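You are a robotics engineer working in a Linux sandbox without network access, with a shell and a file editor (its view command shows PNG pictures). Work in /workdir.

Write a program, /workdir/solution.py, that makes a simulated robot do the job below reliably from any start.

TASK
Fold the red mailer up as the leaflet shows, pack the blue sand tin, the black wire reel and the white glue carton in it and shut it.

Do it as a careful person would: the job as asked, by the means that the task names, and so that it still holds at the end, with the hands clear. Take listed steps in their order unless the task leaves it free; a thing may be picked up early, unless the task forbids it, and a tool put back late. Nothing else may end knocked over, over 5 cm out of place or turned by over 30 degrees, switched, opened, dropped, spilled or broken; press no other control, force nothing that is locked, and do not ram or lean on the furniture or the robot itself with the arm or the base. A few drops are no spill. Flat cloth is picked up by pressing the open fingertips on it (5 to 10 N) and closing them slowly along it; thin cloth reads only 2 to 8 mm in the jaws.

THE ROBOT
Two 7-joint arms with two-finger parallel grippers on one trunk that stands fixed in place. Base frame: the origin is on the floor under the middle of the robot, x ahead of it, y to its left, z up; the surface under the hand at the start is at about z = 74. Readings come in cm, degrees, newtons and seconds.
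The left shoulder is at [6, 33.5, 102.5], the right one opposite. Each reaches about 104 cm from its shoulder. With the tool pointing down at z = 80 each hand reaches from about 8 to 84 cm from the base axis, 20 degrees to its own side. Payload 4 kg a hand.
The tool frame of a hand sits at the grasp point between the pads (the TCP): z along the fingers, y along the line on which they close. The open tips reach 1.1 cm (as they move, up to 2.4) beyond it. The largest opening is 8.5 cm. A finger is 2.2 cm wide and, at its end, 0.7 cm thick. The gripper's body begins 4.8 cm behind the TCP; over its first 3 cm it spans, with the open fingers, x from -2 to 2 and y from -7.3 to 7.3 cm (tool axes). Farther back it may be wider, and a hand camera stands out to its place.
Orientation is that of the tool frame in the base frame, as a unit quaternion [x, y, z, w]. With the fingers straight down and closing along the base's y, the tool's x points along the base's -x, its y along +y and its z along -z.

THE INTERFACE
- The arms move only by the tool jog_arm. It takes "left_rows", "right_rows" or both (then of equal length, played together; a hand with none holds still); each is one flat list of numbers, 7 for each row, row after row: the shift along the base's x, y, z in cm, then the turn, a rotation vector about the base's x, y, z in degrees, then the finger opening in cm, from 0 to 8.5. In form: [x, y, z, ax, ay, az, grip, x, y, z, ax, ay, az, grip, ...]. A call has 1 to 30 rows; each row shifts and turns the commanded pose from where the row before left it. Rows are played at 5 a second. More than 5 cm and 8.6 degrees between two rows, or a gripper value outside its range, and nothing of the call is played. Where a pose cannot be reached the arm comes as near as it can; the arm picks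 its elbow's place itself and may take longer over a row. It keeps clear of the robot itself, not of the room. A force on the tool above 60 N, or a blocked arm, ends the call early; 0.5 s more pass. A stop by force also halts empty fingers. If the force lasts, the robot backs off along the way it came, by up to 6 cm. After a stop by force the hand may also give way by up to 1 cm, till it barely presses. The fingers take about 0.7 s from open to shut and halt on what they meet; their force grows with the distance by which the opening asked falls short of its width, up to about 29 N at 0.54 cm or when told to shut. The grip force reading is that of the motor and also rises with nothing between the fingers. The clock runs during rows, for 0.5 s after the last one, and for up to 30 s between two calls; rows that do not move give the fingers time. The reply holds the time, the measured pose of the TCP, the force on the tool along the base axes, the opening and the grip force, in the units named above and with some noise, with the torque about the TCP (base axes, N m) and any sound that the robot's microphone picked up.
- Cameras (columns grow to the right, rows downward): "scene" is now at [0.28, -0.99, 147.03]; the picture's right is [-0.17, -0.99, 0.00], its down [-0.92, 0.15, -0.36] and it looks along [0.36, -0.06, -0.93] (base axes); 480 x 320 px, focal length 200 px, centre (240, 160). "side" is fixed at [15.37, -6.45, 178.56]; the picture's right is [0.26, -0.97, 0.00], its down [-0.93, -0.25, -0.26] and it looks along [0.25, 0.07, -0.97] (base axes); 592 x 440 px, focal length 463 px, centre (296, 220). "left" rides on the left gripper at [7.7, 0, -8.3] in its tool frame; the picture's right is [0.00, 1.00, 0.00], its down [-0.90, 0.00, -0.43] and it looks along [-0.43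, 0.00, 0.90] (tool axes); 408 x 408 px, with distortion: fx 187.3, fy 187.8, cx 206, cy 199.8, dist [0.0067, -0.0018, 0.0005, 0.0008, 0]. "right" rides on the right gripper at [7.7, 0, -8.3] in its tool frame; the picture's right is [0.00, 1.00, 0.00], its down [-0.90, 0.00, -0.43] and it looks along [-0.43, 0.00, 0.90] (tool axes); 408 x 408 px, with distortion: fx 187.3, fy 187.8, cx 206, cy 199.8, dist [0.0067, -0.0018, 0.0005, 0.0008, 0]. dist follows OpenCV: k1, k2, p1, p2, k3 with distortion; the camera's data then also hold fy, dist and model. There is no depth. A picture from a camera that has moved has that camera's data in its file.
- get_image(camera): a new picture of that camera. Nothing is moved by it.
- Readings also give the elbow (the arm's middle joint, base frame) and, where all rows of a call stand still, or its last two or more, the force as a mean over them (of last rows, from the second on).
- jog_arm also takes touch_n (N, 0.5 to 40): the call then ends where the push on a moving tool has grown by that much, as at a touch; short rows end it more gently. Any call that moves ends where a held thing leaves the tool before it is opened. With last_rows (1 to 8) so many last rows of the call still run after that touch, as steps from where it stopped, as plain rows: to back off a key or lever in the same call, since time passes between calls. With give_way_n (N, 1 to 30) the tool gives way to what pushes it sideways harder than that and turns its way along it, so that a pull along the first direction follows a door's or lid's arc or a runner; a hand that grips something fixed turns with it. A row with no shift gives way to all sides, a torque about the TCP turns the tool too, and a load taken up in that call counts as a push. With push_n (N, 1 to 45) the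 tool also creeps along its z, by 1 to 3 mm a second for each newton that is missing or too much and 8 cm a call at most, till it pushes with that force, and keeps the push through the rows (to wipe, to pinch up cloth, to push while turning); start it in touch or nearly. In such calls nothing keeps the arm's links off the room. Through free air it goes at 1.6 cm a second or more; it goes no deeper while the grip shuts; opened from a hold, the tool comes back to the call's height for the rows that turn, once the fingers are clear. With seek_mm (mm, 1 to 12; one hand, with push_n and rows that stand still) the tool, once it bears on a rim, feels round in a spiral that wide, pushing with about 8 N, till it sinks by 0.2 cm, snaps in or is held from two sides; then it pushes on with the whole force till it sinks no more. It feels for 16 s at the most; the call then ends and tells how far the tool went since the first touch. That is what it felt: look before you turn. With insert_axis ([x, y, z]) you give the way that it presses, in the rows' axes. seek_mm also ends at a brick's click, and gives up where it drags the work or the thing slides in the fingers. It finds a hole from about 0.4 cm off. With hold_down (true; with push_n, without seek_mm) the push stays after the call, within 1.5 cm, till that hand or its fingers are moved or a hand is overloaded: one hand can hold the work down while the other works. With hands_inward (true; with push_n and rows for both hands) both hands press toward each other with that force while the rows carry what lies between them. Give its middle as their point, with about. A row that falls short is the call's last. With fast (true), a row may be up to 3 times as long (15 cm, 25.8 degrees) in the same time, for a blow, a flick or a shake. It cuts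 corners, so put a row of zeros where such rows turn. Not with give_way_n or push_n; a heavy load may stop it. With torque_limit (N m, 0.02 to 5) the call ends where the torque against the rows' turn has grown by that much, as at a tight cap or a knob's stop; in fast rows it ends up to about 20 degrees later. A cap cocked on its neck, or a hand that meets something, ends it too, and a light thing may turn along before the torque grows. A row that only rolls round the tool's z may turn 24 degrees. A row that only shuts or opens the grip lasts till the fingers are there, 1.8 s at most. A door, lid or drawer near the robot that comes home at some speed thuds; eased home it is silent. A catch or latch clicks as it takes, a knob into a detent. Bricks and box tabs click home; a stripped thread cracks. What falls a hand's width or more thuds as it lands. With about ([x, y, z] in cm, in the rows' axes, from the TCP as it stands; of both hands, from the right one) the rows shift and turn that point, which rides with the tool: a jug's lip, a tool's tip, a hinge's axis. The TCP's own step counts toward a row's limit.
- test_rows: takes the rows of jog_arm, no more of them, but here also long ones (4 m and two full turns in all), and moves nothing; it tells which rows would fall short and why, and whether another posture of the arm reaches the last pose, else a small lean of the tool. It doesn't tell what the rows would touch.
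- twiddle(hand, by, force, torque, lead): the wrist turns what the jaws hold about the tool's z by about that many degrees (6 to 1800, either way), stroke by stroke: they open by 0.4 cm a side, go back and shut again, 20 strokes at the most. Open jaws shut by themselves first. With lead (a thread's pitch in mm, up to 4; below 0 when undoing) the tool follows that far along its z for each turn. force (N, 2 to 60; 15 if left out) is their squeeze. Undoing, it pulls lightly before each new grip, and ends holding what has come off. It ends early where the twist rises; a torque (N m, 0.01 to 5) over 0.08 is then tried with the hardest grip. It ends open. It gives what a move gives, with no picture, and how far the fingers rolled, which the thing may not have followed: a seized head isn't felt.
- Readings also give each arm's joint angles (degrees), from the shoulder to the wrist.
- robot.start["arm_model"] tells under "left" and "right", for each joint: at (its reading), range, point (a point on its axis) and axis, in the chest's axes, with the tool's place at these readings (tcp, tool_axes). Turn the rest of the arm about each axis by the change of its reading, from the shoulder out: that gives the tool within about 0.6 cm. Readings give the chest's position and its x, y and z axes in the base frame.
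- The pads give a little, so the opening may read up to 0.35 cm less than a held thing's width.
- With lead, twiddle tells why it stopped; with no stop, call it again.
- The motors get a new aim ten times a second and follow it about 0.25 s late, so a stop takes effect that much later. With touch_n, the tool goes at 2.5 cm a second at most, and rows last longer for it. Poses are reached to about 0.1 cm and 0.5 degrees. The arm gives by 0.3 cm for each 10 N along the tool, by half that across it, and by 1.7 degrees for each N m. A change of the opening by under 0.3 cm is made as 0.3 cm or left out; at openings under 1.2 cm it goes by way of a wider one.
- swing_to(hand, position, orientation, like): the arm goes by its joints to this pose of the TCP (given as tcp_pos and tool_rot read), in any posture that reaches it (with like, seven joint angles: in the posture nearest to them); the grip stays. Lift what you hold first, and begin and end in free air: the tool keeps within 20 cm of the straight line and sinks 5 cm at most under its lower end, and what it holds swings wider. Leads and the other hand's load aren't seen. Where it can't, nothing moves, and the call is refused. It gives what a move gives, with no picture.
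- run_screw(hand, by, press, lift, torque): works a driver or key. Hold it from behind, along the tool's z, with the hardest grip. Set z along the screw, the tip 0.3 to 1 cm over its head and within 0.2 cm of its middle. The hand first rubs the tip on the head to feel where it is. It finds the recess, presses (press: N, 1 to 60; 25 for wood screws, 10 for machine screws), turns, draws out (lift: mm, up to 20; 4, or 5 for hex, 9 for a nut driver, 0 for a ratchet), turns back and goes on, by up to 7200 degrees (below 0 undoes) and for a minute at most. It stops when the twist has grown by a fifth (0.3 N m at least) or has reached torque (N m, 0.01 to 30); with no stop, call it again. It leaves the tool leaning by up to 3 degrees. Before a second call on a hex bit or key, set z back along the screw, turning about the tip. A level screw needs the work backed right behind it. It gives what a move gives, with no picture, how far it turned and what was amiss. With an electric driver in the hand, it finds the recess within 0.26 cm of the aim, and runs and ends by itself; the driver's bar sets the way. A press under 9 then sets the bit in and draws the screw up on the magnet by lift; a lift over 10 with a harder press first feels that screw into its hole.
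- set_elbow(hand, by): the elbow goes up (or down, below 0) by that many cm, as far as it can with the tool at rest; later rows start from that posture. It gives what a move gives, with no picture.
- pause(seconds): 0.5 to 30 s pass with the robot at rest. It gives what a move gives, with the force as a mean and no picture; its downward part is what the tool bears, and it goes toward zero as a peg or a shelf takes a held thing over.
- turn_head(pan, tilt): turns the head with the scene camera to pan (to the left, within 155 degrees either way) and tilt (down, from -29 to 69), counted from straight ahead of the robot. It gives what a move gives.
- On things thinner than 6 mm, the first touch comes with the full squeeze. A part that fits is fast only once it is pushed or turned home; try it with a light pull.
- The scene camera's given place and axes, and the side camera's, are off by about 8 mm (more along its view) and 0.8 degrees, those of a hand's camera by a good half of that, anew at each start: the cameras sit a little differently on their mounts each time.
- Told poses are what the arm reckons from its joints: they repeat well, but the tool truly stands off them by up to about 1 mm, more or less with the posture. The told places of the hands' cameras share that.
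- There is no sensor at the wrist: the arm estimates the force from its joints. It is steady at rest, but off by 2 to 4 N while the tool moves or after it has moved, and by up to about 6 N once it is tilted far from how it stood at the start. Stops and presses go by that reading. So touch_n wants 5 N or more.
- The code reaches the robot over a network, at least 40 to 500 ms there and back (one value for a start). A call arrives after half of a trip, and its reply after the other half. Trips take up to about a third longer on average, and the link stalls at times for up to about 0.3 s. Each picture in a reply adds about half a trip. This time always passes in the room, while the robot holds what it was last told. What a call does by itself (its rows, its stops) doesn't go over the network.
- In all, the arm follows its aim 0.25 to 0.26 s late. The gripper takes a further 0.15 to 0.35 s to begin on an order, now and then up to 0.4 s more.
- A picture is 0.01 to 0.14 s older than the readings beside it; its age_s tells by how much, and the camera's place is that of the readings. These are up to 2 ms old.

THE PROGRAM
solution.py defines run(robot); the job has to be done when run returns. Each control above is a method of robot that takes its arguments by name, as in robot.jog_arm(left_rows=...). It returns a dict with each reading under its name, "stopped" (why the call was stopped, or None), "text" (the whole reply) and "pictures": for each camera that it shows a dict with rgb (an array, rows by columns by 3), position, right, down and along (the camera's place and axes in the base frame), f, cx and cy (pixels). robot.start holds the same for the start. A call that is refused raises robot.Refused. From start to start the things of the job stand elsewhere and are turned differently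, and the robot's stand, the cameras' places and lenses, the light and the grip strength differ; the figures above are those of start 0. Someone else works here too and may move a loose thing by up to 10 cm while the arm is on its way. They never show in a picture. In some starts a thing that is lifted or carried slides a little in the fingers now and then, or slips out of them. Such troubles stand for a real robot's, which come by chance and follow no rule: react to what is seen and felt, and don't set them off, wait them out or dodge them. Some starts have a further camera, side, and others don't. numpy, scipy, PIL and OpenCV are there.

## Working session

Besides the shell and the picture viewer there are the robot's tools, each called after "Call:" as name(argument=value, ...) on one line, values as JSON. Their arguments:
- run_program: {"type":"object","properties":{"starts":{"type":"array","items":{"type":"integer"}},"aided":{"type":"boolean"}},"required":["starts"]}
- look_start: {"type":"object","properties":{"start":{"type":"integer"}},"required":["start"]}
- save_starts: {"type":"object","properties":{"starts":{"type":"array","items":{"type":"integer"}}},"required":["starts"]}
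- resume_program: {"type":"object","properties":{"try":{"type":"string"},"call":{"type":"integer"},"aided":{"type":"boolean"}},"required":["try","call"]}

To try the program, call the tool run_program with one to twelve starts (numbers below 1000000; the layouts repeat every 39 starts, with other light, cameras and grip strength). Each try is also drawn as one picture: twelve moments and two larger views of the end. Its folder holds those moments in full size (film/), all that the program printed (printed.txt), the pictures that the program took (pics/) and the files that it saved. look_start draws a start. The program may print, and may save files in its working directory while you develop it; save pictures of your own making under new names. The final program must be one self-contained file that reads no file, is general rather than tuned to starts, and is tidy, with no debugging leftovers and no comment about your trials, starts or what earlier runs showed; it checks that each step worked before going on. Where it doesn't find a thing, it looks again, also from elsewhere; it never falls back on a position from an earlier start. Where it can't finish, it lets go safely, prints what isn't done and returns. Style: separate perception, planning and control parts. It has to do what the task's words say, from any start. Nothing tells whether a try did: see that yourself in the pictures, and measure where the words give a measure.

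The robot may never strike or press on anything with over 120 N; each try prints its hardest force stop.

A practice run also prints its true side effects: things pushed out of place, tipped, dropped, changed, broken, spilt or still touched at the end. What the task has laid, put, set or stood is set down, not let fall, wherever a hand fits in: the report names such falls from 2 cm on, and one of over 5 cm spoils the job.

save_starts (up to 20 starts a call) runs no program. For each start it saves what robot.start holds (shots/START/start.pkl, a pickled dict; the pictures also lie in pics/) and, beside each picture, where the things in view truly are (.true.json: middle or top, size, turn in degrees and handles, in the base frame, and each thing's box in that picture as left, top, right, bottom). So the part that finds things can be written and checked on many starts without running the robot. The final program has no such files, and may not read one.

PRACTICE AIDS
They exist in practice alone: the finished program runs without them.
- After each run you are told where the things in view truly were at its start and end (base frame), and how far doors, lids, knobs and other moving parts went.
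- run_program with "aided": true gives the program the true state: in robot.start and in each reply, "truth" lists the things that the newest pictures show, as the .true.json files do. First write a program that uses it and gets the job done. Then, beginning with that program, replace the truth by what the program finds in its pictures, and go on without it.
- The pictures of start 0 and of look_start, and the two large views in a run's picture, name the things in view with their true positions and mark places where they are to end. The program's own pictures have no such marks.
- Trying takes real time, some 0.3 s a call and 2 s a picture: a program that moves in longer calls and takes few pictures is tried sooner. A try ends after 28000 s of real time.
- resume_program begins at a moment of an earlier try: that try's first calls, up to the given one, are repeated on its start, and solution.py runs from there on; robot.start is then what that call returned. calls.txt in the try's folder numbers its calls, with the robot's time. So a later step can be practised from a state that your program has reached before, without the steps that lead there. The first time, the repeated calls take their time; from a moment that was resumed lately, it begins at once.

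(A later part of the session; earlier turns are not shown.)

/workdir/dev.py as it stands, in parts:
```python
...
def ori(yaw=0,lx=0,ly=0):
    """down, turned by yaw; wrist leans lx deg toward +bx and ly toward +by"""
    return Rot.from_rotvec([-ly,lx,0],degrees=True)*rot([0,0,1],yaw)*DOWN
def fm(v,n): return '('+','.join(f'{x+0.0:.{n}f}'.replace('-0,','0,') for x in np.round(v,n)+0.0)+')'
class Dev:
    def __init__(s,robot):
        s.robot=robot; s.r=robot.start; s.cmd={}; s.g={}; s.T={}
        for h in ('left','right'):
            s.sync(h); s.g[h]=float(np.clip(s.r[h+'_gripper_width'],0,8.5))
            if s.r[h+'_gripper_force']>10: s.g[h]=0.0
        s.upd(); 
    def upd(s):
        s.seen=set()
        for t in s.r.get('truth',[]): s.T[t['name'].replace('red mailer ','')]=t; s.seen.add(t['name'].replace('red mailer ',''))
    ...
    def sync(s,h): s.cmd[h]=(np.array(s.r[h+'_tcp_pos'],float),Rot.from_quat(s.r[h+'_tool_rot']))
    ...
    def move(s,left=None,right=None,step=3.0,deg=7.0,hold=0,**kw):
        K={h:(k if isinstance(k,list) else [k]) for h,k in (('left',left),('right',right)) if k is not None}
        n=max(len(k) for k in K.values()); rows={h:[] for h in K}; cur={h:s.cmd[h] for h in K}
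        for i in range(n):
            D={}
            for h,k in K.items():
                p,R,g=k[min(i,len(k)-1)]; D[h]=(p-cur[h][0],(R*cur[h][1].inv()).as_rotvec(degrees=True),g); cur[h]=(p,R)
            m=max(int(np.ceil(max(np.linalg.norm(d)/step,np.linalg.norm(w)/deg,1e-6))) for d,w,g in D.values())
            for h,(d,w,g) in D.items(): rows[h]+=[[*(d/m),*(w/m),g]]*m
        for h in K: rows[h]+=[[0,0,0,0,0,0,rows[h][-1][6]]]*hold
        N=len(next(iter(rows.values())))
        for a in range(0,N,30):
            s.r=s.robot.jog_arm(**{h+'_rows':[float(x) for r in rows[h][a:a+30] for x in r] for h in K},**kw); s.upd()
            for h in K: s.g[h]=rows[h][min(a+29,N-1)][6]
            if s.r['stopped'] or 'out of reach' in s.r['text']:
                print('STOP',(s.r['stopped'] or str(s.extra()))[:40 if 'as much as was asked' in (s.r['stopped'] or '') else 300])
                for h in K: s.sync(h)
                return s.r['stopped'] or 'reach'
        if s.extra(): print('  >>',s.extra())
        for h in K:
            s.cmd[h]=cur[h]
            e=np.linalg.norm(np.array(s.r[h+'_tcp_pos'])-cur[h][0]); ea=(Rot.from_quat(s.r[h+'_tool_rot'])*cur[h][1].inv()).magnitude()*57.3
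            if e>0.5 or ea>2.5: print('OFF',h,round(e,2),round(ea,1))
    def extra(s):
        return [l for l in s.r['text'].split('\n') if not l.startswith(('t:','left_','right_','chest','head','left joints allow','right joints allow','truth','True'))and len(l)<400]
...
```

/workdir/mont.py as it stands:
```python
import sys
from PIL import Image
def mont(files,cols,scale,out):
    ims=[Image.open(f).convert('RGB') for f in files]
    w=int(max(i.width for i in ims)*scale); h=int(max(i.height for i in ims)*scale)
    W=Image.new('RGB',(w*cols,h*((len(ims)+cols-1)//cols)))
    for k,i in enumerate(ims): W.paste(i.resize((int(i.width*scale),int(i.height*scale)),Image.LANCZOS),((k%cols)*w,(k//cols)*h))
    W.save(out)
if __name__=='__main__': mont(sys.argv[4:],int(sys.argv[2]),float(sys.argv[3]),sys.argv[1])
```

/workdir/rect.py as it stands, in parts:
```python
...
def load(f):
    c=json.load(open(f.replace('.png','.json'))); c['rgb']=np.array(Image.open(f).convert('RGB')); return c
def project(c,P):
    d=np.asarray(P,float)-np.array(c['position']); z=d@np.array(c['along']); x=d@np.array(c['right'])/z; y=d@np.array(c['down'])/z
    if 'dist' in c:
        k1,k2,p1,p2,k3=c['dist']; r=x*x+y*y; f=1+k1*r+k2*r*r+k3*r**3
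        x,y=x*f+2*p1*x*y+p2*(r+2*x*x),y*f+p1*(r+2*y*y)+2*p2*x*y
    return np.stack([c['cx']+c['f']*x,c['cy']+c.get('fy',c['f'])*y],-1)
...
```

```bash
cd /workdir; python3 - <<'E'
import pickle,numpy as np
np.set_printoptions(suppress=True,linewidth=200,precision=1)
for s in range(0,39,2):
    d=pickle.load(open(f'shots/{s}/start.pkl','rb'))
    print(s,np.round(d['left_joint angles']).astype(int),np.round(d['left_tcp_pos']).astype(int),np.round(d['right_joint angles']).astype(int),np.round(d['right_tcp_pos']).astype(int),d['head pan, tilt'],np.round(d['pictures']['scene']['position']).astype(int),d['pictures']['scene']['f'],d['chest position'])
E
python3 mont.py v/a.png 2 1.6 $(ls runs/014_start30/pics/*left.png | tail -3 | head -2)
```

```text
0 [ -1  34 -43  73  23  81 140] [ 53  13 102] [-21  27 -55  79  22  85 147] [ 49 -23 107] [-9.6, 68.8] [  0  -1 147] 199.7 [-0.01, -0.0, 102.48]
2 [ -4  32 -38  83  20  72 144] [52 17 98] [-25  26 -56  81  21  84 149] [ 48 -25 107] [10.7, 59.9] [  1   1 148] 247.7 [0.0, 0.02, 102.47]
4 [  4  30 -28  79  14  75 148] [ 52  15 100] [-27  19 -46  89  14  78 161] [ 46 -29 105] [-12.8, 61.3] [  1  -2 148] 210.3 [-0.0, -0.01, 102.46]
6 [ -2  22 -45  80  16  83 137] [ 44  13 107] [-27  25 -57  81  21  86 151] [ 48 -26 108] [-3.0, 53.4] [  2   0 149] 183.3 [-0.0, 0.0, 102.47]
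8 [  6  35 -31  76  18  74 142] [53 12 98] [  30   26   53   82  -21   82 -157] [ 52 -36 104] [-5.7, 64.6] [  1  -1 147] 181.9 [-0.01, -0.01, 102.47]
10 [-11  20 -50  85  15  82 140] [ 43  16 107] [  33   33   52   82  -26   78 -159] [ 55 -31 100] [-20.7, 68.8] [  0  -2 147] 211.5 [0.0, 0.02, 102.49]
12 [  1  32 -38  72  20  82 142] [ 53  14 103] [-27  26 -56  88  22  78 149] [ 48 -26 103] [-14.6, 62.3] [  1  -2 148] 183.4 [0.01, 0.01, 102.48]
14 [  4  21 -35  84  12  79 141] [ 44  13 105] [-27  19 -46  89  14  78 160] [ 46 -28 105] [-1.5, 61.0] [  1   0 148] 239.4 [0.01, -0.0, 102.47]
16 [ 42  22  -4  90   2  68 134] [38  2 99] [  18   25   57   86  -21   81 -141] [ 48 -47 104] [-33.5, 60.3] [  0  -4 148] 193.9 [-0.01, -0.01, 102.48]
18 [ -3  29 -35  81  17  75 148] [ 51  18 101] [-25  19 -41  94  13  72 162] [ 46 -29 102] [1.1, 59.2] [  2   0 148] 179.7 [0.01, 0.01, 102.48]
20 [  8  35 -30  76  17  73 142] [53 11 97] [  20   27   48   93  -21   70 -147] [ 50 -42  98] [-17.6, 53.3] [  2  -2 149] 206.9 [0.01, 0.01, 102.46]
22 [-11  29 -42  84  20  75 147] [ 50  20 101] [ -6  35 -44  82  25  73 139] [ 52 -16  97] [-4.5, 62.9] [  1  -1 148] 221.6 [0.0, -0.01, 102.48]
24 [  1  23 -41  82  15  80 138] [ 44  12 105] [-23  32 -41  80  21  76 161] [ 54 -31 100] [-8.2, 57.8] [  2  -1 148] 222.9 [-0.01, -0.01, 102.46]
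26 [ -5  26 -35  77  14  81 151] [ 51  20 105] [-22  29 -55  85  24  78 146] [ 49 -23 103] [2.3, 65.1] [  1   0 147] 190.2 [0.01, -0.01, 102.47]
28 [ 10  20 -28  78   9  84 143] [ 44  12 108] [-26  27 -55  90  23  75 148] [ 48 -25 101] [-4.9, 50.9] [  3  -1 149] 236.6 [-0.02, -0.01, 102.49]
30 [  7  31 -28  72  14  80 146] [ 53  13 103] [  24   37   53   76  -29   80 -152] [ 58 -37  99] [-1.4, 59.4] [  2   0 148] 242.7 [-0.01, -0.01, 102.49]
32 [ -2  15 -32  88   8  80 149] [ 42  18 107] [-24  27 -58  82  23  84 147] [ 49 -24 106] [-4.5, 56.0] [  2  -1 149] 237.5 [-0.01, 0.01, 102.48]
34 [ -2  22 -43  84  15  80 138] [ 44  13 106] [-22  21 -42  90  15  74 157] [ 47 -27 102] [-0.8, 50.8] [  3   0 149] 199.1 [-0.0, 0.01, 102.48]
36 [ 44  23  -4  86   2  71 132] [ 38  -1 100] [-106  -30  -67  124  -29   71 -128] [ 30 -35  97] [-6.9, 59.2] [  2  -1 148] 178.8 [-0.01, -0.01, 102.46]
38 [-13  30 -49  80  23  80 144] [ 51  20 103] [  27   43   67   80  -39   83 -141] [ 57 -40  98] [-6.5, 54.9] [  2  -1 149] 193.5 [0.01, 0.01, 102.48]
```

View /workdir/v/a.png

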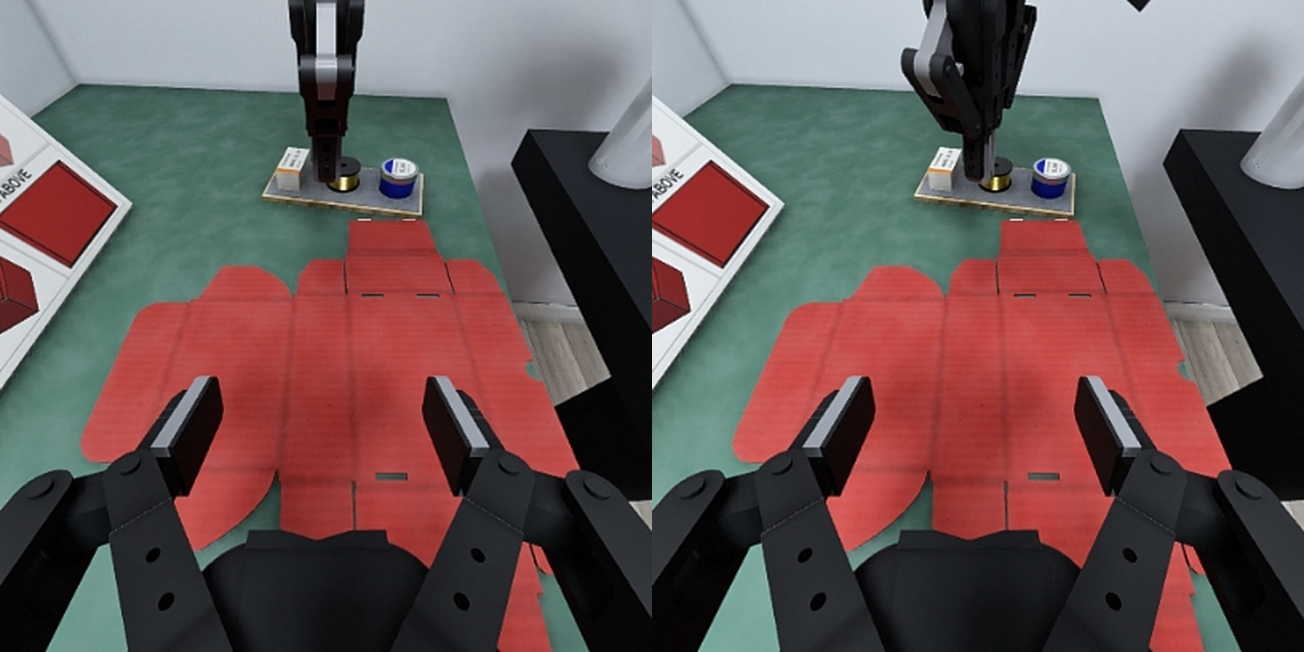

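```bash
cd /workdir; cat > table.py <<'E'
import numpy as np,cv2,pickle,json,glob
from rect import project
def truth(s):
    T={}
    for f in glob.glob(f'shots/{s}/pics/*.true.json'):
        for t in json.load(open(f))['things']: T[t['name']]=t
    return T
if __name__=='__main__':
  for s in range(39):
    d=pickle.load(open(f'shots/{s}/start.pkl','rb')); T=truth(s); m=T['red mailer']
    X,Y=np.meshgrid(np.arange(0,130,.5),np.arange(-90,110,.5),indexing='ij')
    P=np.stack([X,Y,0*X+74],-1); G=np.zeros(X.shape,bool); Wt=np.zeros(X.shape,bool)
    for cn in('scene','side'):
        c=d['pictures'][cn]; uv=project(c,P).astype(np.float32); im=cv2.remap(c['rgb'],uv[...,0],uv[...,1],cv2.INTER_LINEAR).astype(float)
        G|=(im[...,1]>im[...,0]*1.2)&(im[...,1]>im[...,2]*1.02)&(im[...,1]>30)
    G=cv2.morphologyEx(G.astype(np.uint8),cv2.MORPH_OPEN,np.ones((3,3)))
    n,l,st,_=cv2.connectedComponentsWithStats(G); G=np.isin(l,[i for i in range(1,n) if st[i,4]>400])
    pts=np.stack([X[G],Y[G]],1)
    y0=m['centre'][1]
    fx=[pts[abs(pts[:,1]-y)<2,0].min() for y in (y0-35,y0+30)]
    print(s,m['centre'][:2],m['yaw']+90,'front',fx,'d',round(m['centre'][0]-np.mean(fx),1),'right',np.percentile(pts[:,1],0.2),'back',np.percentile(pts[:,0],99.8),'elbowR',d['right_elbow'][1], T.get('mailer leaflet',{}).get('centre'))
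E
python3 table.py
```

```text
0 [34.1, 18.1] 22.0 front [np.float64(19.5), np.float64(19.5)] d 14.6 right -50.0 back 98.5 elbowR -40.5 [75.7, 19.8, 87.3]
1 [50.2, 17.8] 18.0 front [np.float64(38.5), np.float64(38.5)] d 11.7 right -50.0 back 118.5 elbowR -39.41 None
2 [62.6, 13.9] 4.0 front [np.float64(50.0), np.float64(49.5)] d 12.8 right -49.0 back 128.5 elbowR -41.11 None
3 [43.4, 2.7] -8.0 front [np.float64(29.5), np.float64(29.0)] d 14.2 right -59.0 back 108.5 elbowR -50.31 None
4 [41.6, 12.5] -33.0 front [np.float64(29.5), np.float64(29.5)] d 12.1 right -48.5 back 108.5 elbowR -39.6 None
5 [60.2, 13.9] 13.0 front [np.float64(49.5), np.float64(49.0)] d 11.0 right -49.0 back 128.5 elbowR -22.92 None
6 [51.7, 13.5] -9.0 front [np.float64(41.5), np.float64(42.0)] d 10.0 right -50.5 back 120.5 elbowR -41.5 None
7 [50.5, 16.6] -15.0 front [np.float64(39.5), np.float64(39.0)] d 11.2 right -50.0 back 119.0 elbowR -35.42 None
8 [30.5, 4.7] 0.0 front [np.float64(19.5), np.float64(20.5)] d 10.5 right -48.5 back 99.0 elbowR -24.11 [75.6, 11.3, 87.3]
9 [35.8, 6.2] -11.0 front [np.float64(24.0), np.float64(27.5)] d 10.0 right -53.5 back 102.0 elbowR -23.41 [80.7, 7.9, 87.3]
10 [39.2, 12.2] 20.0 front [np.float64(24.5), np.float64(24.5)] d 14.7 right -47.5 back 103.0 elbowR -21.0 None
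11 [34.1, 13.3] 18.0 front [np.float64(20.0), np.float64(20.0)] d 14.1 right -49.453 back 100.0 elbowR -41.1 [75.3, 12.8, 87.3]
12 [45.3, 14.0] 17.0 front [np.float64(29.0), np.float64(29.0)] d 16.3 right -50.0 back 108.5 elbowR -41.8 None
13 [31.9, 16.1] -2.0 front [np.float64(19.0), np.float64(34.0)] d 5.4 right -50.5 back 95.5 elbowR -39.2 [75.6, 12.6, 87.3]
14 [44.3, 15.8] 4.0 front [np.float64(28.5), np.float64(28.5)] d 15.8 right -49.0 back 112.0 elbowR -39.71 None
15 [53.4, 11.8] 20.0 front [np.float64(39.5), np.float64(40.0)] d 13.6 right -48.5 back 120.0 elbowR -41.3 None
16 [39.6, 1.0] 23.0 front [np.float64(24.0), np.float64(24.5)] d 15.4 right -60.5 back 104.5 elbowR -28.0 None
17 [52.2, 8.0] -30.0 front [np.float64(38.5), np.float64(38.0)] d 14.0 right -47.5 back 121.0 elbowR -41.7 None
18 [43.0, 19.0] -5.0 front [np.float64(28.5), np.float64(29.0)] d 14.2 right -50.5 back 109.5 elbowR -39.31 None
19 [39.1, 12.7] -35.0 front [np.float64(24.0), np.float64(24.0)] d 15.1 right -54.5 back 104.0 elbowR -23.78 None
20 [39.6, 7.7] -5.0 front [np.float64(25.0), np.float64(27.5)] d 13.4 right -60.0 back 107.78299999999945 elbowR -27.12 None
21 [44.9, 11.8] 19.0 front [np.float64(29.0), np.float64(28.5)] d 16.2 right -54.5 back 110.5 elbowR -42.2 None
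22 [32.6, 15.4] 6.0 front [np.float64(20.0), np.float64(20.0)] d 12.6 right -48.0 back 98.0 elbowR -36.21 [75.1, 10.3, 87.3]
23 [44.8, 16.0] 11.0 front [np.float64(29.0), np.float64(29.0)] d 15.8 right -48.5 back 110.0 elbowR -41.42 None
24 [52.6, 14.1] -24.0 front [np.float64(40.5), np.float64(40.5)] d 12.1 right -49.5 back 121.125 elbowR -42.1 None
25 [45.3, 17.6] 20.0 front [np.float64(29.5), np.float64(29.5)] d 15.8 right -49.0 back 109.5 elbowR -41.7 None
26 [34.8, 16.7] 5.0 front [np.float64(19.5), np.float64(18.5)] d 15.8 right -48.5 back 94.0 elbowR -41.2 [75.0, 14.5, 87.3]
27 [43.8, 11.2] -34.0 front [np.float64(28.0), np.float64(29.0)] d 15.3 right -48.5 back 102.0 elbowR -39.21 None
28 [61.8, 15.1] -14.0 front [np.float64(50.0), np.float64(50.5)] d 11.5 right -49.5 back 129.5 elbowR -41.9 None
29 [33.9, 10.3] -16.0 front [np.float64(19.0), np.float64(19.0)] d 14.9 right -50.5 back 98.0 elbowR -22.38 [76.2, 11.1, 87.3]
30 [40.4, 3.6] 5.0 front [np.float64(28.5), np.float64(28.0)] d 12.1 right -59.0 back 109.0 elbowR -23.39 None
31 [33.2, 9.3] -4.0 front [np.float64(19.5), np.float64(19.5)] d 13.7 right -48.5 back 99.0 elbowR -39.89 [76.2, 13.5, 87.3]
32 [49.2, 16.8] -8.0 front [np.float64(40.0), np.float64(40.0)] d 9.2 right -50.0 back 121.0 elbowR -41.59 None
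33 [36.5, 18.9] -22.0 front [np.float64(24.5), np.float64(24.5)] d 12.0 right -49.5 back 104.5 elbowR -36.02 [80.0, 14.5, 87.3]
34 [63.1, 10.1] -26.0 front [np.float64(50.0), np.float64(51.5)] d 12.4 right -50.0 back 129.5 elbowR -39.22 None
35 [32.3, 10.2] -33.0 front [np.float64(19.0), np.float64(19.0)] d 13.3 right -49.5 back 100.5 elbowR -25.01 None
36 [34.9, -0.7] 20.0 front [np.float64(25.0), np.float64(24.5)] d 10.1 right -54.5 back 104.5 elbowR -12.2 None
37 [34.4, 10.9] 29.0 front [np.float64(19.5), np.float64(20.5)] d 14.4 right -47.5 back 100.0 elbowR -39.5 None
38 [54.8, 10.7] 6.0 front [np.float64(40.5), np.float64(40.0)] d 14.5 right -48.5 back 120.5 elbowR -20.7 None
```

```bash
cd /workdir
cat > arm.py <<'E'
class ArmModel:
    """Kinematics of one arm, from the joint axes that the robot tells."""
    def __init__(s,start,hand):
        m=start['arm_model'][hand]; C=np.array(start['chest axes'],float).T; c=np.array(start['chest position'],float)
        s.q0=np.array(m['at'],float); s.lim=np.array(m['range'],float)
        s.pt=np.array(m['point'])@C.T+c; s.ax=np.array(m['axis'])@C.T; s.ax/=np.linalg.norm(s.ax,axis=1)[:,None]
        s.tcp=C@np.array(m['tcp'])+c; s.R=Rot.from_matrix(C@np.array(m['tool_axes'],float).T).as_matrix()
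        s.K=np.array([[[0,-z,y],[z,0,-x],[-y,x,0]] for x,y,z in s.ax]); s.K2=s.K@s.K
    def fk(s,q):
        a=np.radians(q-s.q0); E=np.eye(3)+np.sin(a)[:,None,None]*s.K+(1-np.cos(a))[:,None,None]*s.K2
        R=np.eye(3); t=np.zeros(3); P=np.empty((7,3)); A=np.empty((7,3))
        for i in range(7):
            P[i]=R@s.pt[i]+t; A[i]=R@s.ax[i]; R=R@E[i]; t=P[i]-R@s.pt[i]
        return R@s.tcp+t,R@s.R,P,A
    def solve(s,q,p,R,elbow=None,n=60):
        q=np.array(q,float); Rm=R.as_matrix()
        for _ in range(n):
            t,M,P,A=s.fk(q); e=np.r_[(p-t)/30,Rot.from_matrix(Rm@M.T).as_rotvec()]
            J=np.r_[np.cross(A,t-P).T/30,A.T]; Ji=J.T@np.linalg.inv(J@J.T+1e-4*np.eye(6)); dq=Ji@e
            if elbow is not None:
                Je=np.cross(A,P[3]-P).T; Je[:,3:]=0; dq+=(np.eye(7)-Ji@J)@(Je.T@elbow)*0.01
            q+=np.degrees(dq*min(1,0.3/max(abs(dq).max(),1e-9)))
            if abs(dq).max()<1e-4: break
        t,M,P,A=s.fk(q)
        return (q+180)%360-180,np.linalg.norm(p-t)+30*Rot.from_matrix(Rm@M.T).magnitude(),P[3]
E
python3 - <<'E'
s=open('/workdir/dev.py').read()
s=s.replace("class Dev:",open('/workdir/arm.py').read()+"HOME={'left':[40,25,0,90,0,65,130],'right':[40,25,0,90,0,65,130]}\nclass Dev:")
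s=s.replace("        s.upd(); \n","        s.upd(); s.arm={h:ArmModel(robot.start,h) for h in s.g} if 'arm_model' in robot.start else None; s.rec=[]\n")
s=s.replace("            for h in K: s.g[h]=rows","            s.rec.append(({h:rows[h][a:a+30] for h in K},{k:v for k,v in s.r.items() if k not in('text','truth','pictures')}))\n            for h in K: s.g[h]=rows")
s+='''    def swing(s,h,pose):
        p,R,g=pose; q,e,el=s.arm[h].solve(HOME[h],p,R,np.array([0,0,1.]),200)
        s.r=s.robot.swing_to(hand=h,position=[float(x) for x in p],orientation=[float(x) for x in R.as_quat()],like=[float(x) for x in q]); s.upd(); s.sync(h)
        s.rec.append((None,{k:v for k,v in s.r.items() if k not in('text','truth','pictures')}))
        print('swing',h,fm(q,0),round(e,2),fm(el,0),'->',fm(s.r[h+'_joint angles'],0),s.r['stopped'],s.extra())
    def off(s): return s.F.inv().apply(np.array(s.T['red mailer']['centre'])-s.o)*[1,1,0]
    def save(s):
        import pickle; pickle.dump(s.rec,open('rec.pkl','wb'))
'''
open('/workdir/dev.py','w').write(s)
E
python3 - <<'E'
import pickle,sys
sys.path.insert(0,'/workdir')
from dev import *
d=pickle.load(open('/workdir/shots/38/start.pkl','rb'))
for h,sg in(('left',1),('right',-1)):
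    A=ArmModel(d,h); t,M,P,_=A.fk(np.array(d[h+'_joint angles'])); print(t,d[h+'_tcp_pos'],P[3],d[h+'_elbow'])
    for x in (25,35,45,58,66):
      for lean in (0,28):
        R=ori(0,0,sg*lean); p=np.array([x,10,74])-R.apply([0,0,2.4])
        q,e,el=A.solve(HOME[h],p,R,np.array([0,0,1.]),200); print(h,x,lean,fm(q,0),round(e,2),fm(el,0))
E
```

```text
[ 50.68130062  19.53276571 102.80812506] [50.67, 19.6, 102.83] [ 26.18730191  38.38077342 139.01194011] [26.11, 38.41, 138.99]
left 25 0 (51,33,1,134,-3,13,133) 0.0 (21,16,138)
left 25 28 (22,42,2,152,51,-36,112) 0.0 (32,23,134)
left 35 0 (40,36,2,121,-3,23,144) 0.0 (26,18,136)
left 35 28 (-13,48,-38,134,-2,-2,170) 0.0 (36,41,131)
left 45 0 (32,42,2,105,-2,33,152) 0.0 (30,19,134)
left 45 28 (12,43,2,117,-66,32,-130) 0.0 (34,28,133)
left 58 0 (25,52,2,79,-2,49,158) 0.0 (36,20,128)
left 58 28 (9,52,2,90,-45,43,-153) 0.0 (39,28,128)
left 66 0 (22,61,2,58,-2,61,160) 0.0 (40,20,123)
left 66 28 (8,60,2,70,-38,53,-163) 0.0 (42,29,124)
[ 56.80364525 -39.69180065  97.56361232] [56.82, -39.76, 97.6] [ 32.24867205 -20.64912562 133.00978122] [32.2, -20.7, 133.01]
right 25 0 (67,43,2,102,-2,35,116) 0.0 (18,-7,133)
right 25 28 (55,41,0,129,52,-20,72) 0.0 (22,-11,134)
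right 35 0 (57,47,2,91,-2,41,126) 0.0 (23,-7,131)
right 35 28 (24,48,-28,116,-36,1,176) 0.0 (35,-21,131)
right 45 0 (49,54,2,76,-2,50,134) 0.0 (29,-8,127)
right 45 28 (36,48,2,101,-62,27,-160) 0.0 (32,-15,130)
right 58 0 (40,66,3,47,-3,67,142) 0.0 (36,-8,120)
right 58 28 (29,58,2,75,-42,41,-177) 0.0 (38,-16,125)
right 66 0 (37,84,41,4,-41,93,146) 0.5 (40,-8,106)
right 66 28 (25,67,2,53,-35,53,175) 0.0 (41,-17,119)
```

```bash
cd /workdir && ls && cat dev.py && cat e1.py && cat mk.sh
```

```text
arm.py
dev.py
e1.py
mk.sh
mont.py
pics
rect.py
runs
shots
solution.py
start0
survey.py
table.py
v
import numpy as np, json
from scipy.spatial.transform import Rotation as Rot, Slerp
DOWN=Rot.from_quat([0,1,0,0])
TABLE=74.0
TIP=2.4
def rot(axis,deg):
    a=np.array(axis,float); return Rot.from_rotvec(a/np.linalg.norm(a)*deg,degrees=True)
def ori(yaw=0,lx=0,ly=0):
    """down, turned by yaw; wrist leans lx deg toward +bx and ly toward +by"""
    return Rot.from_rotvec([-ly,lx,0],degrees=True)*rot([0,0,1],yaw)*DOWN
def fm(v,n): return '('+','.join(f'{x+0.0:.{n}f}'.replace('-0,','0,') for x in np.round(v,n)+0.0)+')'
class ArmModel:
    """Kinematics of one arm, from the joint axes that the robot tells."""
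    def __init__(s,start,hand):
        m=start['arm_model'][hand]; C=np.array(start['chest axes'],float).T; c=np.array(start['chest position'],float)
        s.q0=np.array(m['at'],float); s.lim=np.array(m['range'],float)
        s.pt=np.array(m['point'])@C.T+c; s.ax=np.array(m['axis'])@C.T; s.ax/=np.linalg.norm(s.ax,axis=1)[:,None]
        s.tcp=C@np.array(m['tcp'])+c; s.R=Rot.from_matrix(C@np.array(m['tool_axes'],float).T).as_matrix()
        s.K=np.array([[[0,-z,y],[z,0,-x],[-y,x,0]] for x,y,z in s.ax]); s.K2=s.K@s.K
    def fk(s,q):
        a=np.radians(q-s.q0); E=np.eye(3)+np.sin(a)[:,None,None]*s.K+(1-np.cos(a))[:,None,None]*s.K2
        R=np.eye(3); t=np.zeros(3); P=np.empty((7,3)); A=np.empty((7,3))
        for i in range(7):
            P[i]=R@s.pt[i]+t; A[i]=R@s.ax[i]; R=R@E[i]; t=P[i]-R@s.pt[i]
        return R@s.tcp+t,R@s.R,P,A
    def solve(s,q,p,R,elbow=None,n=60):
        q=np.array(q,float); Rm=R.as_matrix()
        for _ in range(n):
            t,M,P,A=s.fk(q); e=np.r_[(p-t)/30,Rot.from_matrix(Rm@M.T).as_rotvec()]
            J=np.r_[np.cross(A,t-P).T/30,A.T]; Ji=J.T@np.linalg.inv(J@J.T+1e-4*np.eye(6)); dq=Ji@e
            if elbow is not None:
                Je=np.cross(A,P[3]-P).T; Je[:,3:]=0; dq+=(np.eye(7)-Ji@J)@(Je.T@elbow)*0.01
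            q+=np.degrees(dq*min(1,0.3/max(abs(dq).max(),1e-9)))
            if abs(dq).max()<1e-4: break
        t,M,P,A=s.fk(q)
        return (q+180)%360-180,np.linalg.norm(p-t)+30*Rot.from_matrix(Rm@M.T).magnitude(),P[3]
HOME={'left':[40,25,0,90,0,65,130],'right':[40,25,0,90,0,65,130]}
class Dev:
    def __init__(s,robot):
        s.robot=robot; s.r=robot.start; s.cmd={}; s.g={}; s.T={}
        for h in ('left','right'):
            s.sync(h); s.g[h]=float(np.clip(s.r[h+'_gripper_width'],0,8.5))
            if s.r[h+'_gripper_force']>10: s.g[h]=0.0
        s.upd(); s.arm={h:ArmModel(robot.start,h) for h in s.g} if 'arm_model' in robot.start else None; s.rec=[]
    def upd(s):
        s.seen=set()
        for t in s.r.get('truth',[]): s.T[t['name'].replace('red mailer ','')]=t; s.seen.add(t['name'].replace('red mailer ',''))
    def frame(s):
        m=s.T['red mailer']; s.o=np.array([m['centre'][0],m['centre'][1],TABLE]); s.F=rot([0,0,1],m['yaw']+90)
    def sync(s,h): s.cmd[h]=(np.array(s.r[h+'_tcp_pos'],float),Rot.from_quat(s.r[h+'_tool_rot']))
    def W(s,tip,R,g=0.0,ext=TIP):
        Rw=s.F*R; return (s.o+s.F.apply(np.array(tip,float))-Rw.apply([0,0,ext]),Rw,g)
    def tip(s,h,ext=TIP):
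        p=np.array(s.r[h+'_tcp_pos'])+Rot.from_quat(s.r[h+'_tool_rot']).apply([0,0,ext]); return s.F.inv().apply(p-s.o)
    def force(s,h): return s.F.inv().apply(s.r[h+'_contact_force'])
    def move(s,left=None,right=None,step=3.0,deg=7.0,hold=0,**kw):
        K={h:(k if isinstance(k,list) else [k]) for h,k in (('left',left),('right',right)) if k is not None}
        n=max(len(k) for k in K.values()); rows={h:[] for h in K}; cur={h:s.cmd[h] for h in K}
        for i in range(n):
            D={}
            for h,k in K.items():
                p,R,g=k[min(i,len(k)-1)]; D[h]=(p-cur[h][0],(R*cur[h][1].inv()).as_rotvec(degrees=True),g); cur[h]=(p,R)
            m=max(int(np.ceil(max(np.linalg.norm(d)/step,np.linalg.norm(w)/deg,1e-6))) for d,w,g in D.values())
            for h,(d,w,g) in D.items(): rows[h]+=[[*(d/m),*(w/m),g]]*m
        for h in K: rows[h]+=[[0,0,0,0,0,0,rows[h][-1][6]]]*hold
        N=len(next(iter(rows.values())))
        for a in range(0,N,30):
            s.r=s.robot.jog_arm(**{h+'_rows':[float(x) for r in rows[h][a:a+30] for x in r] for h in K},**kw); s.upd()
            s.rec.append(({h:rows[h][a:a+30] for h in K},{k:v for k,v in s.r.items() if k not in('text','truth','pictures')}))
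            for h in K: s.g[h]=rows[h][min(a+29,N-1)][6]
            if s.r['stopped'] or 'out of reach' in s.r['text']:
                print('STOP',(s.r['stopped'] or str(s.extra()))[:40 if 'as much as was asked' in (s.r['stopped'] or '') else 300])
                for h in K: s.sync(h)
                return s.r['stopped'] or 'reach'
        if s.extra(): print('  >>',s.extra())
        for h in K:
            s.cmd[h]=cur[h]
            e=np.linalg.norm(np.array(s.r[h+'_tcp_pos'])-cur[h][0]); ea=(Rot.from_quat(s.r[h+'_tool_rot'])*cur[h][1].inv()).magnitude()*57.3
            if e>0.5 or ea>2.5: print('OFF',h,round(e,2),round(ea,1))
    def extra(s):
        return [l for l in s.r['text'].split('\n') if not l.startswith(('t:','left_','right_','chest','head','left joints allow','right joints allow','truth','True'))and len(l)<400]
    def pic(s,c='side'):
        s.r2=s.robot.get_image(camera=c)
        s.seen=set()
        for t in s.r2.get('truth',[]): s.T[t['name'].replace('red mailer ','')]=t; s.seen.add(t['name'].replace('red mailer ',''))
        return s.r2['pictures'][c]
    def log(s,tag='',names=None):
        ab=lambda n:''.join(w[0] for w in n.split()) if n not in('lid',) else n
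        m=s.T['red mailer']
        A=' '.join(f"{ab(n)}={t['now']:.0f}" for n,t in s.T.items() if 'now' in t and n in s.seen and (abs(t['now'])>0.6))
        print(f"{tag} t={s.r['t']:.0f} L{fm(s.tip('left'),2)} F{fm(s.force('left'),0)} R{fm(s.tip('right'),2)} F{fm(s.force('right'),0)} box{fm(s.F.inv().apply(np.array(m['centre'])-s.o),1)},{m['yaw']:.0f},{m.get('tilt')} {A}")
    def swing(s,h,pose):
        p,R,g=pose; q,e,el=s.arm[h].solve(HOME[h],p,R,np.array([0,0,1.]),200)
        s.r=s.robot.swing_to(hand=h,position=[float(x) for x in p],orientation=[float(x) for x in R.as_quat()],like=[float(x) for x in q]); s.upd(); s.sync(h)
        s.rec.append((None,{k:v for k,v in s.r.items() if k not in('text','truth','pictures')}))
        print('swing',h,fm(q,0),round(e,2),fm(el,0),'->',fm(s.r[h+'_joint angles'],0),s.r['stopped'],s.extra())
    def off(s): return s.F.inv().apply(np.array(s.T['red mailer']['centre'])-s.o)*[1,1,0]
    def save(s):
        import pickle; pickle.dump(s.rec,open('rec.pkl','wb'))
def run(robot):
    d=Dev(robot); d.frame(); W=d.W
    x=d.o[0]
    if x>54:
        RL=ori(0,0,28); RR=ori(0,0,-22); Y=-2.5
        d.move(left=W([1.5,Y,15],RL),right=W([-13.5,Y,15],RR))
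        d.move(left=W([1.5,Y,1.0],RL),right=W([-13.5,Y,1],RR))
        d.move(left=W([1.5,Y,-0.9],RL),right=W([-13.5,Y,0.2],RR),step=0.3); d.log('touchL')
        for a in (0,10,20,30,40,50):
            d.move(right=W([-5.65-5.77*np.cos(np.radians(a))-1.1+1.2,Y,0.2+5.8*np.sin(np.radians(a))*(1-a/300)],RR),step=0.25); d.log(f' lift {a}')
        if d.T['front wall']['now']<6: return
        def ex(): return d.F.inv().apply(np.array(d.T['red mailer']['centre'])-d.o)[0]
        d.move(right=[W([-13,Y,4],RR),W([-13,Y,0.4],RR)]); d.log('rel')
        def P(a,r=4.5):
            a=np.radians(a); return np.array([-5.65+ex()+0.2,Y,0.15+0.5])+r*np.array([-np.cos(a),0,np.sin(a)])+np.array([-1.1,0,-0.2])
        d.move(right=[W([-11.5,Y,0.5],RR),W([-10,Y,1.5],RR)]+[W(P(a),RR) for a in range(50,91,10)],step=0.7); d.log('up 90')
        for A in (110,130,150,165,180):
            d.move(right=[W(P(a),RR) for a in range(90,A+1,5)],step=0.7); d.log(f'up {A}')
            d.move(right=[W(P(a),RR) for a in range(A,59,-10)],step=1); d.log(f'  rel')
        d.r=robot.pause(seconds=15); d.upd(); d.log('15s')
        d.pic('right')
    else:
        d.move(left=W([0,20,25],ori(0),8.5,0),right=W([0,-20,25],ori(0),0,0))
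        for k,(yaw,g) in enumerate(((0,0),(-90,0),(-90,8.5))):
            d.move(right=W([8,-12,14],ori(yaw),g,0),left=W([8,8,14],ori(90,0,60),8.5,0),hold=3); d.pic('left'); print(d.r['right_tcp_pos'],d.r['right_tool_rot'],d.r['left_joint angles'],d.r['right_joint angles'])
#!/bin/sh
cat dev.py $1 > solution.py
```

```bash
cd /workdir && cat rect.py table.py mont.py && ls runs runs/014 && python3 table.py | head -60
```

```text
import json,numpy as np,cv2
from PIL import Image
def load(f):
    c=json.load(open(f.replace('.png','.json'))); c['rgb']=np.array(Image.open(f).convert('RGB')); return c
def project(c,P):
    d=np.asarray(P,float)-np.array(c['position']); z=d@np.array(c['along']); x=d@np.array(c['right'])/z; y=d@np.array(c['down'])/z
    if 'dist' in c:
        k1,k2,p1,p2,k3=c['dist']; r=x*x+y*y; f=1+k1*r+k2*r*r+k3*r**3
        x,y=x*f+2*p1*x*y+p2*(r+2*x*x),y*f+p1*(r+2*y*y)+2*p2*x*y
    return np.stack([c['cx']+c['f']*x,c['cy']+c.get('fy',c['f'])*y],-1)
if __name__=='__main__':
    c=load('runs/003_start0/pics/014_left.png')
    S=25; a=np.radians(22); bx=np.array([np.cos(a),np.sin(a),0]); by=np.array([-np.sin(a),np.cos(a),0])
    X,Y=np.meshgrid(np.arange(29,-13,-1/S),np.arange(24,-24,-1/S),indexing='ij')
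    P=np.array([34.1,18.1,74.28])+X[...,None]*bx+Y[...,None]*by
    uv=(project(c,P)-0.5).astype(np.float32)
    im=cv2.remap(c['rgb'],uv[...,0],uv[...,1],cv2.INTER_CUBIC)
    for x in range(-12,29,2):
        cv2.line(im,(0,(29-x)*S),(12,(29-x)*S),(255,255,0),1); cv2.putText(im,str(x),(14,(29-x)*S+4),0,0.4,(255,255,0))
        for y in range(-22,24,2): cv2.circle(im,((24-y)*S,(29-x)*S),1,(255,255,255),-1)
    for y in range(-22,24,2): cv2.putText(im,str(y),((24-y)*S-8,14),0,0.4,(255,255,0))
    Image.fromarray(im).save('v/a.png')
import numpy as np,cv2,pickle,json,glob
from rect import project
def truth(s):
    T={}
    for f in glob.glob(f'shots/{s}/pics/*.true.json'):
        for t in json.load(open(f))['things']: T[t['name']]=t
    return T
if __name__=='__main__':
  for s in range(39):
    d=pickle.load(open(f'shots/{s}/start.pkl','rb')); T=truth(s); m=T['red mailer']
    X,Y=np.meshgrid(np.arange(0,130,.5),np.arange(-90,110,.5),indexing='ij')
    P=np.stack([X,Y,0*X+74],-1); G=np.zeros(X.shape,bool); Wt=np.zeros(X.shape,bool)
    for cn in('scene','side'):
        c=d['pictures'][cn]; uv=project(c,P).astype(np.float32); im=cv2.remap(c['rgb'],uv[...,0],uv[...,1],cv2.INTER_LINEAR).astype(float)
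        G|=(im[...,1]>im[...,0]*1.2)&(im[...,1]>im[...,2]*1.02)&(im[...,1]>30)
    G=cv2.morphologyEx(G.astype(np.uint8),cv2.MORPH_OPEN,np.ones((3,3)))
    n,l,st,_=cv2.connectedComponentsWithStats(G); G=np.isin(l,[i for i in range(1,n) if st[i,4]>400])
    pts=np.stack([X[G],Y[G]],1)
    y0=m['centre'][1]
    fx=[pts[abs(pts[:,1]-y)<2,0].min() for y in (y0-35,y0+30)]
    print(s,m['centre'][:2],m['yaw']+90,'front',fx,'d',round(m['centre'][0]-np.mean(fx),1),'right',np.percentile(pts[:,1],0.2),'back',np.percentile(pts[:,0],99.8),'elbowR',d['right_elbow'][1], T.get('mailer leaflet',{}).get('centre'))
import sys
from PIL import Image
def mont(files,cols,scale,out):
    ims=[Image.open(f).convert('RGB') for f in files]
    w=int(max(i.width for i in ims)*scale); h=int(max(i.height for i in ims)*scale)
    W=Image.new('RGB',(w*cols,h*((len(ims)+cols-1)//cols)))
    for k,i in enumerate(ims): W.paste(i.resize((int(i.width*scale),int(i.height*scale)),Image.LANCZOS),((k%cols)*w,(k//cols)*h))
    W.save(out)
if __name__=='__main__': mont(sys.argv[4:],int(sys.argv[2]),float(sys.argv[3]),sys.argv[1])
runs:
003_start0
004_start0
005_start38
006_start38
007_start38
008_start38
009_start38
010_start38
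011_start38
012_start3
012_start30
012_start38
013_start30
013_start38
014_start30
014_start38ls: cannot access 'runs/014': No such file or directory
```

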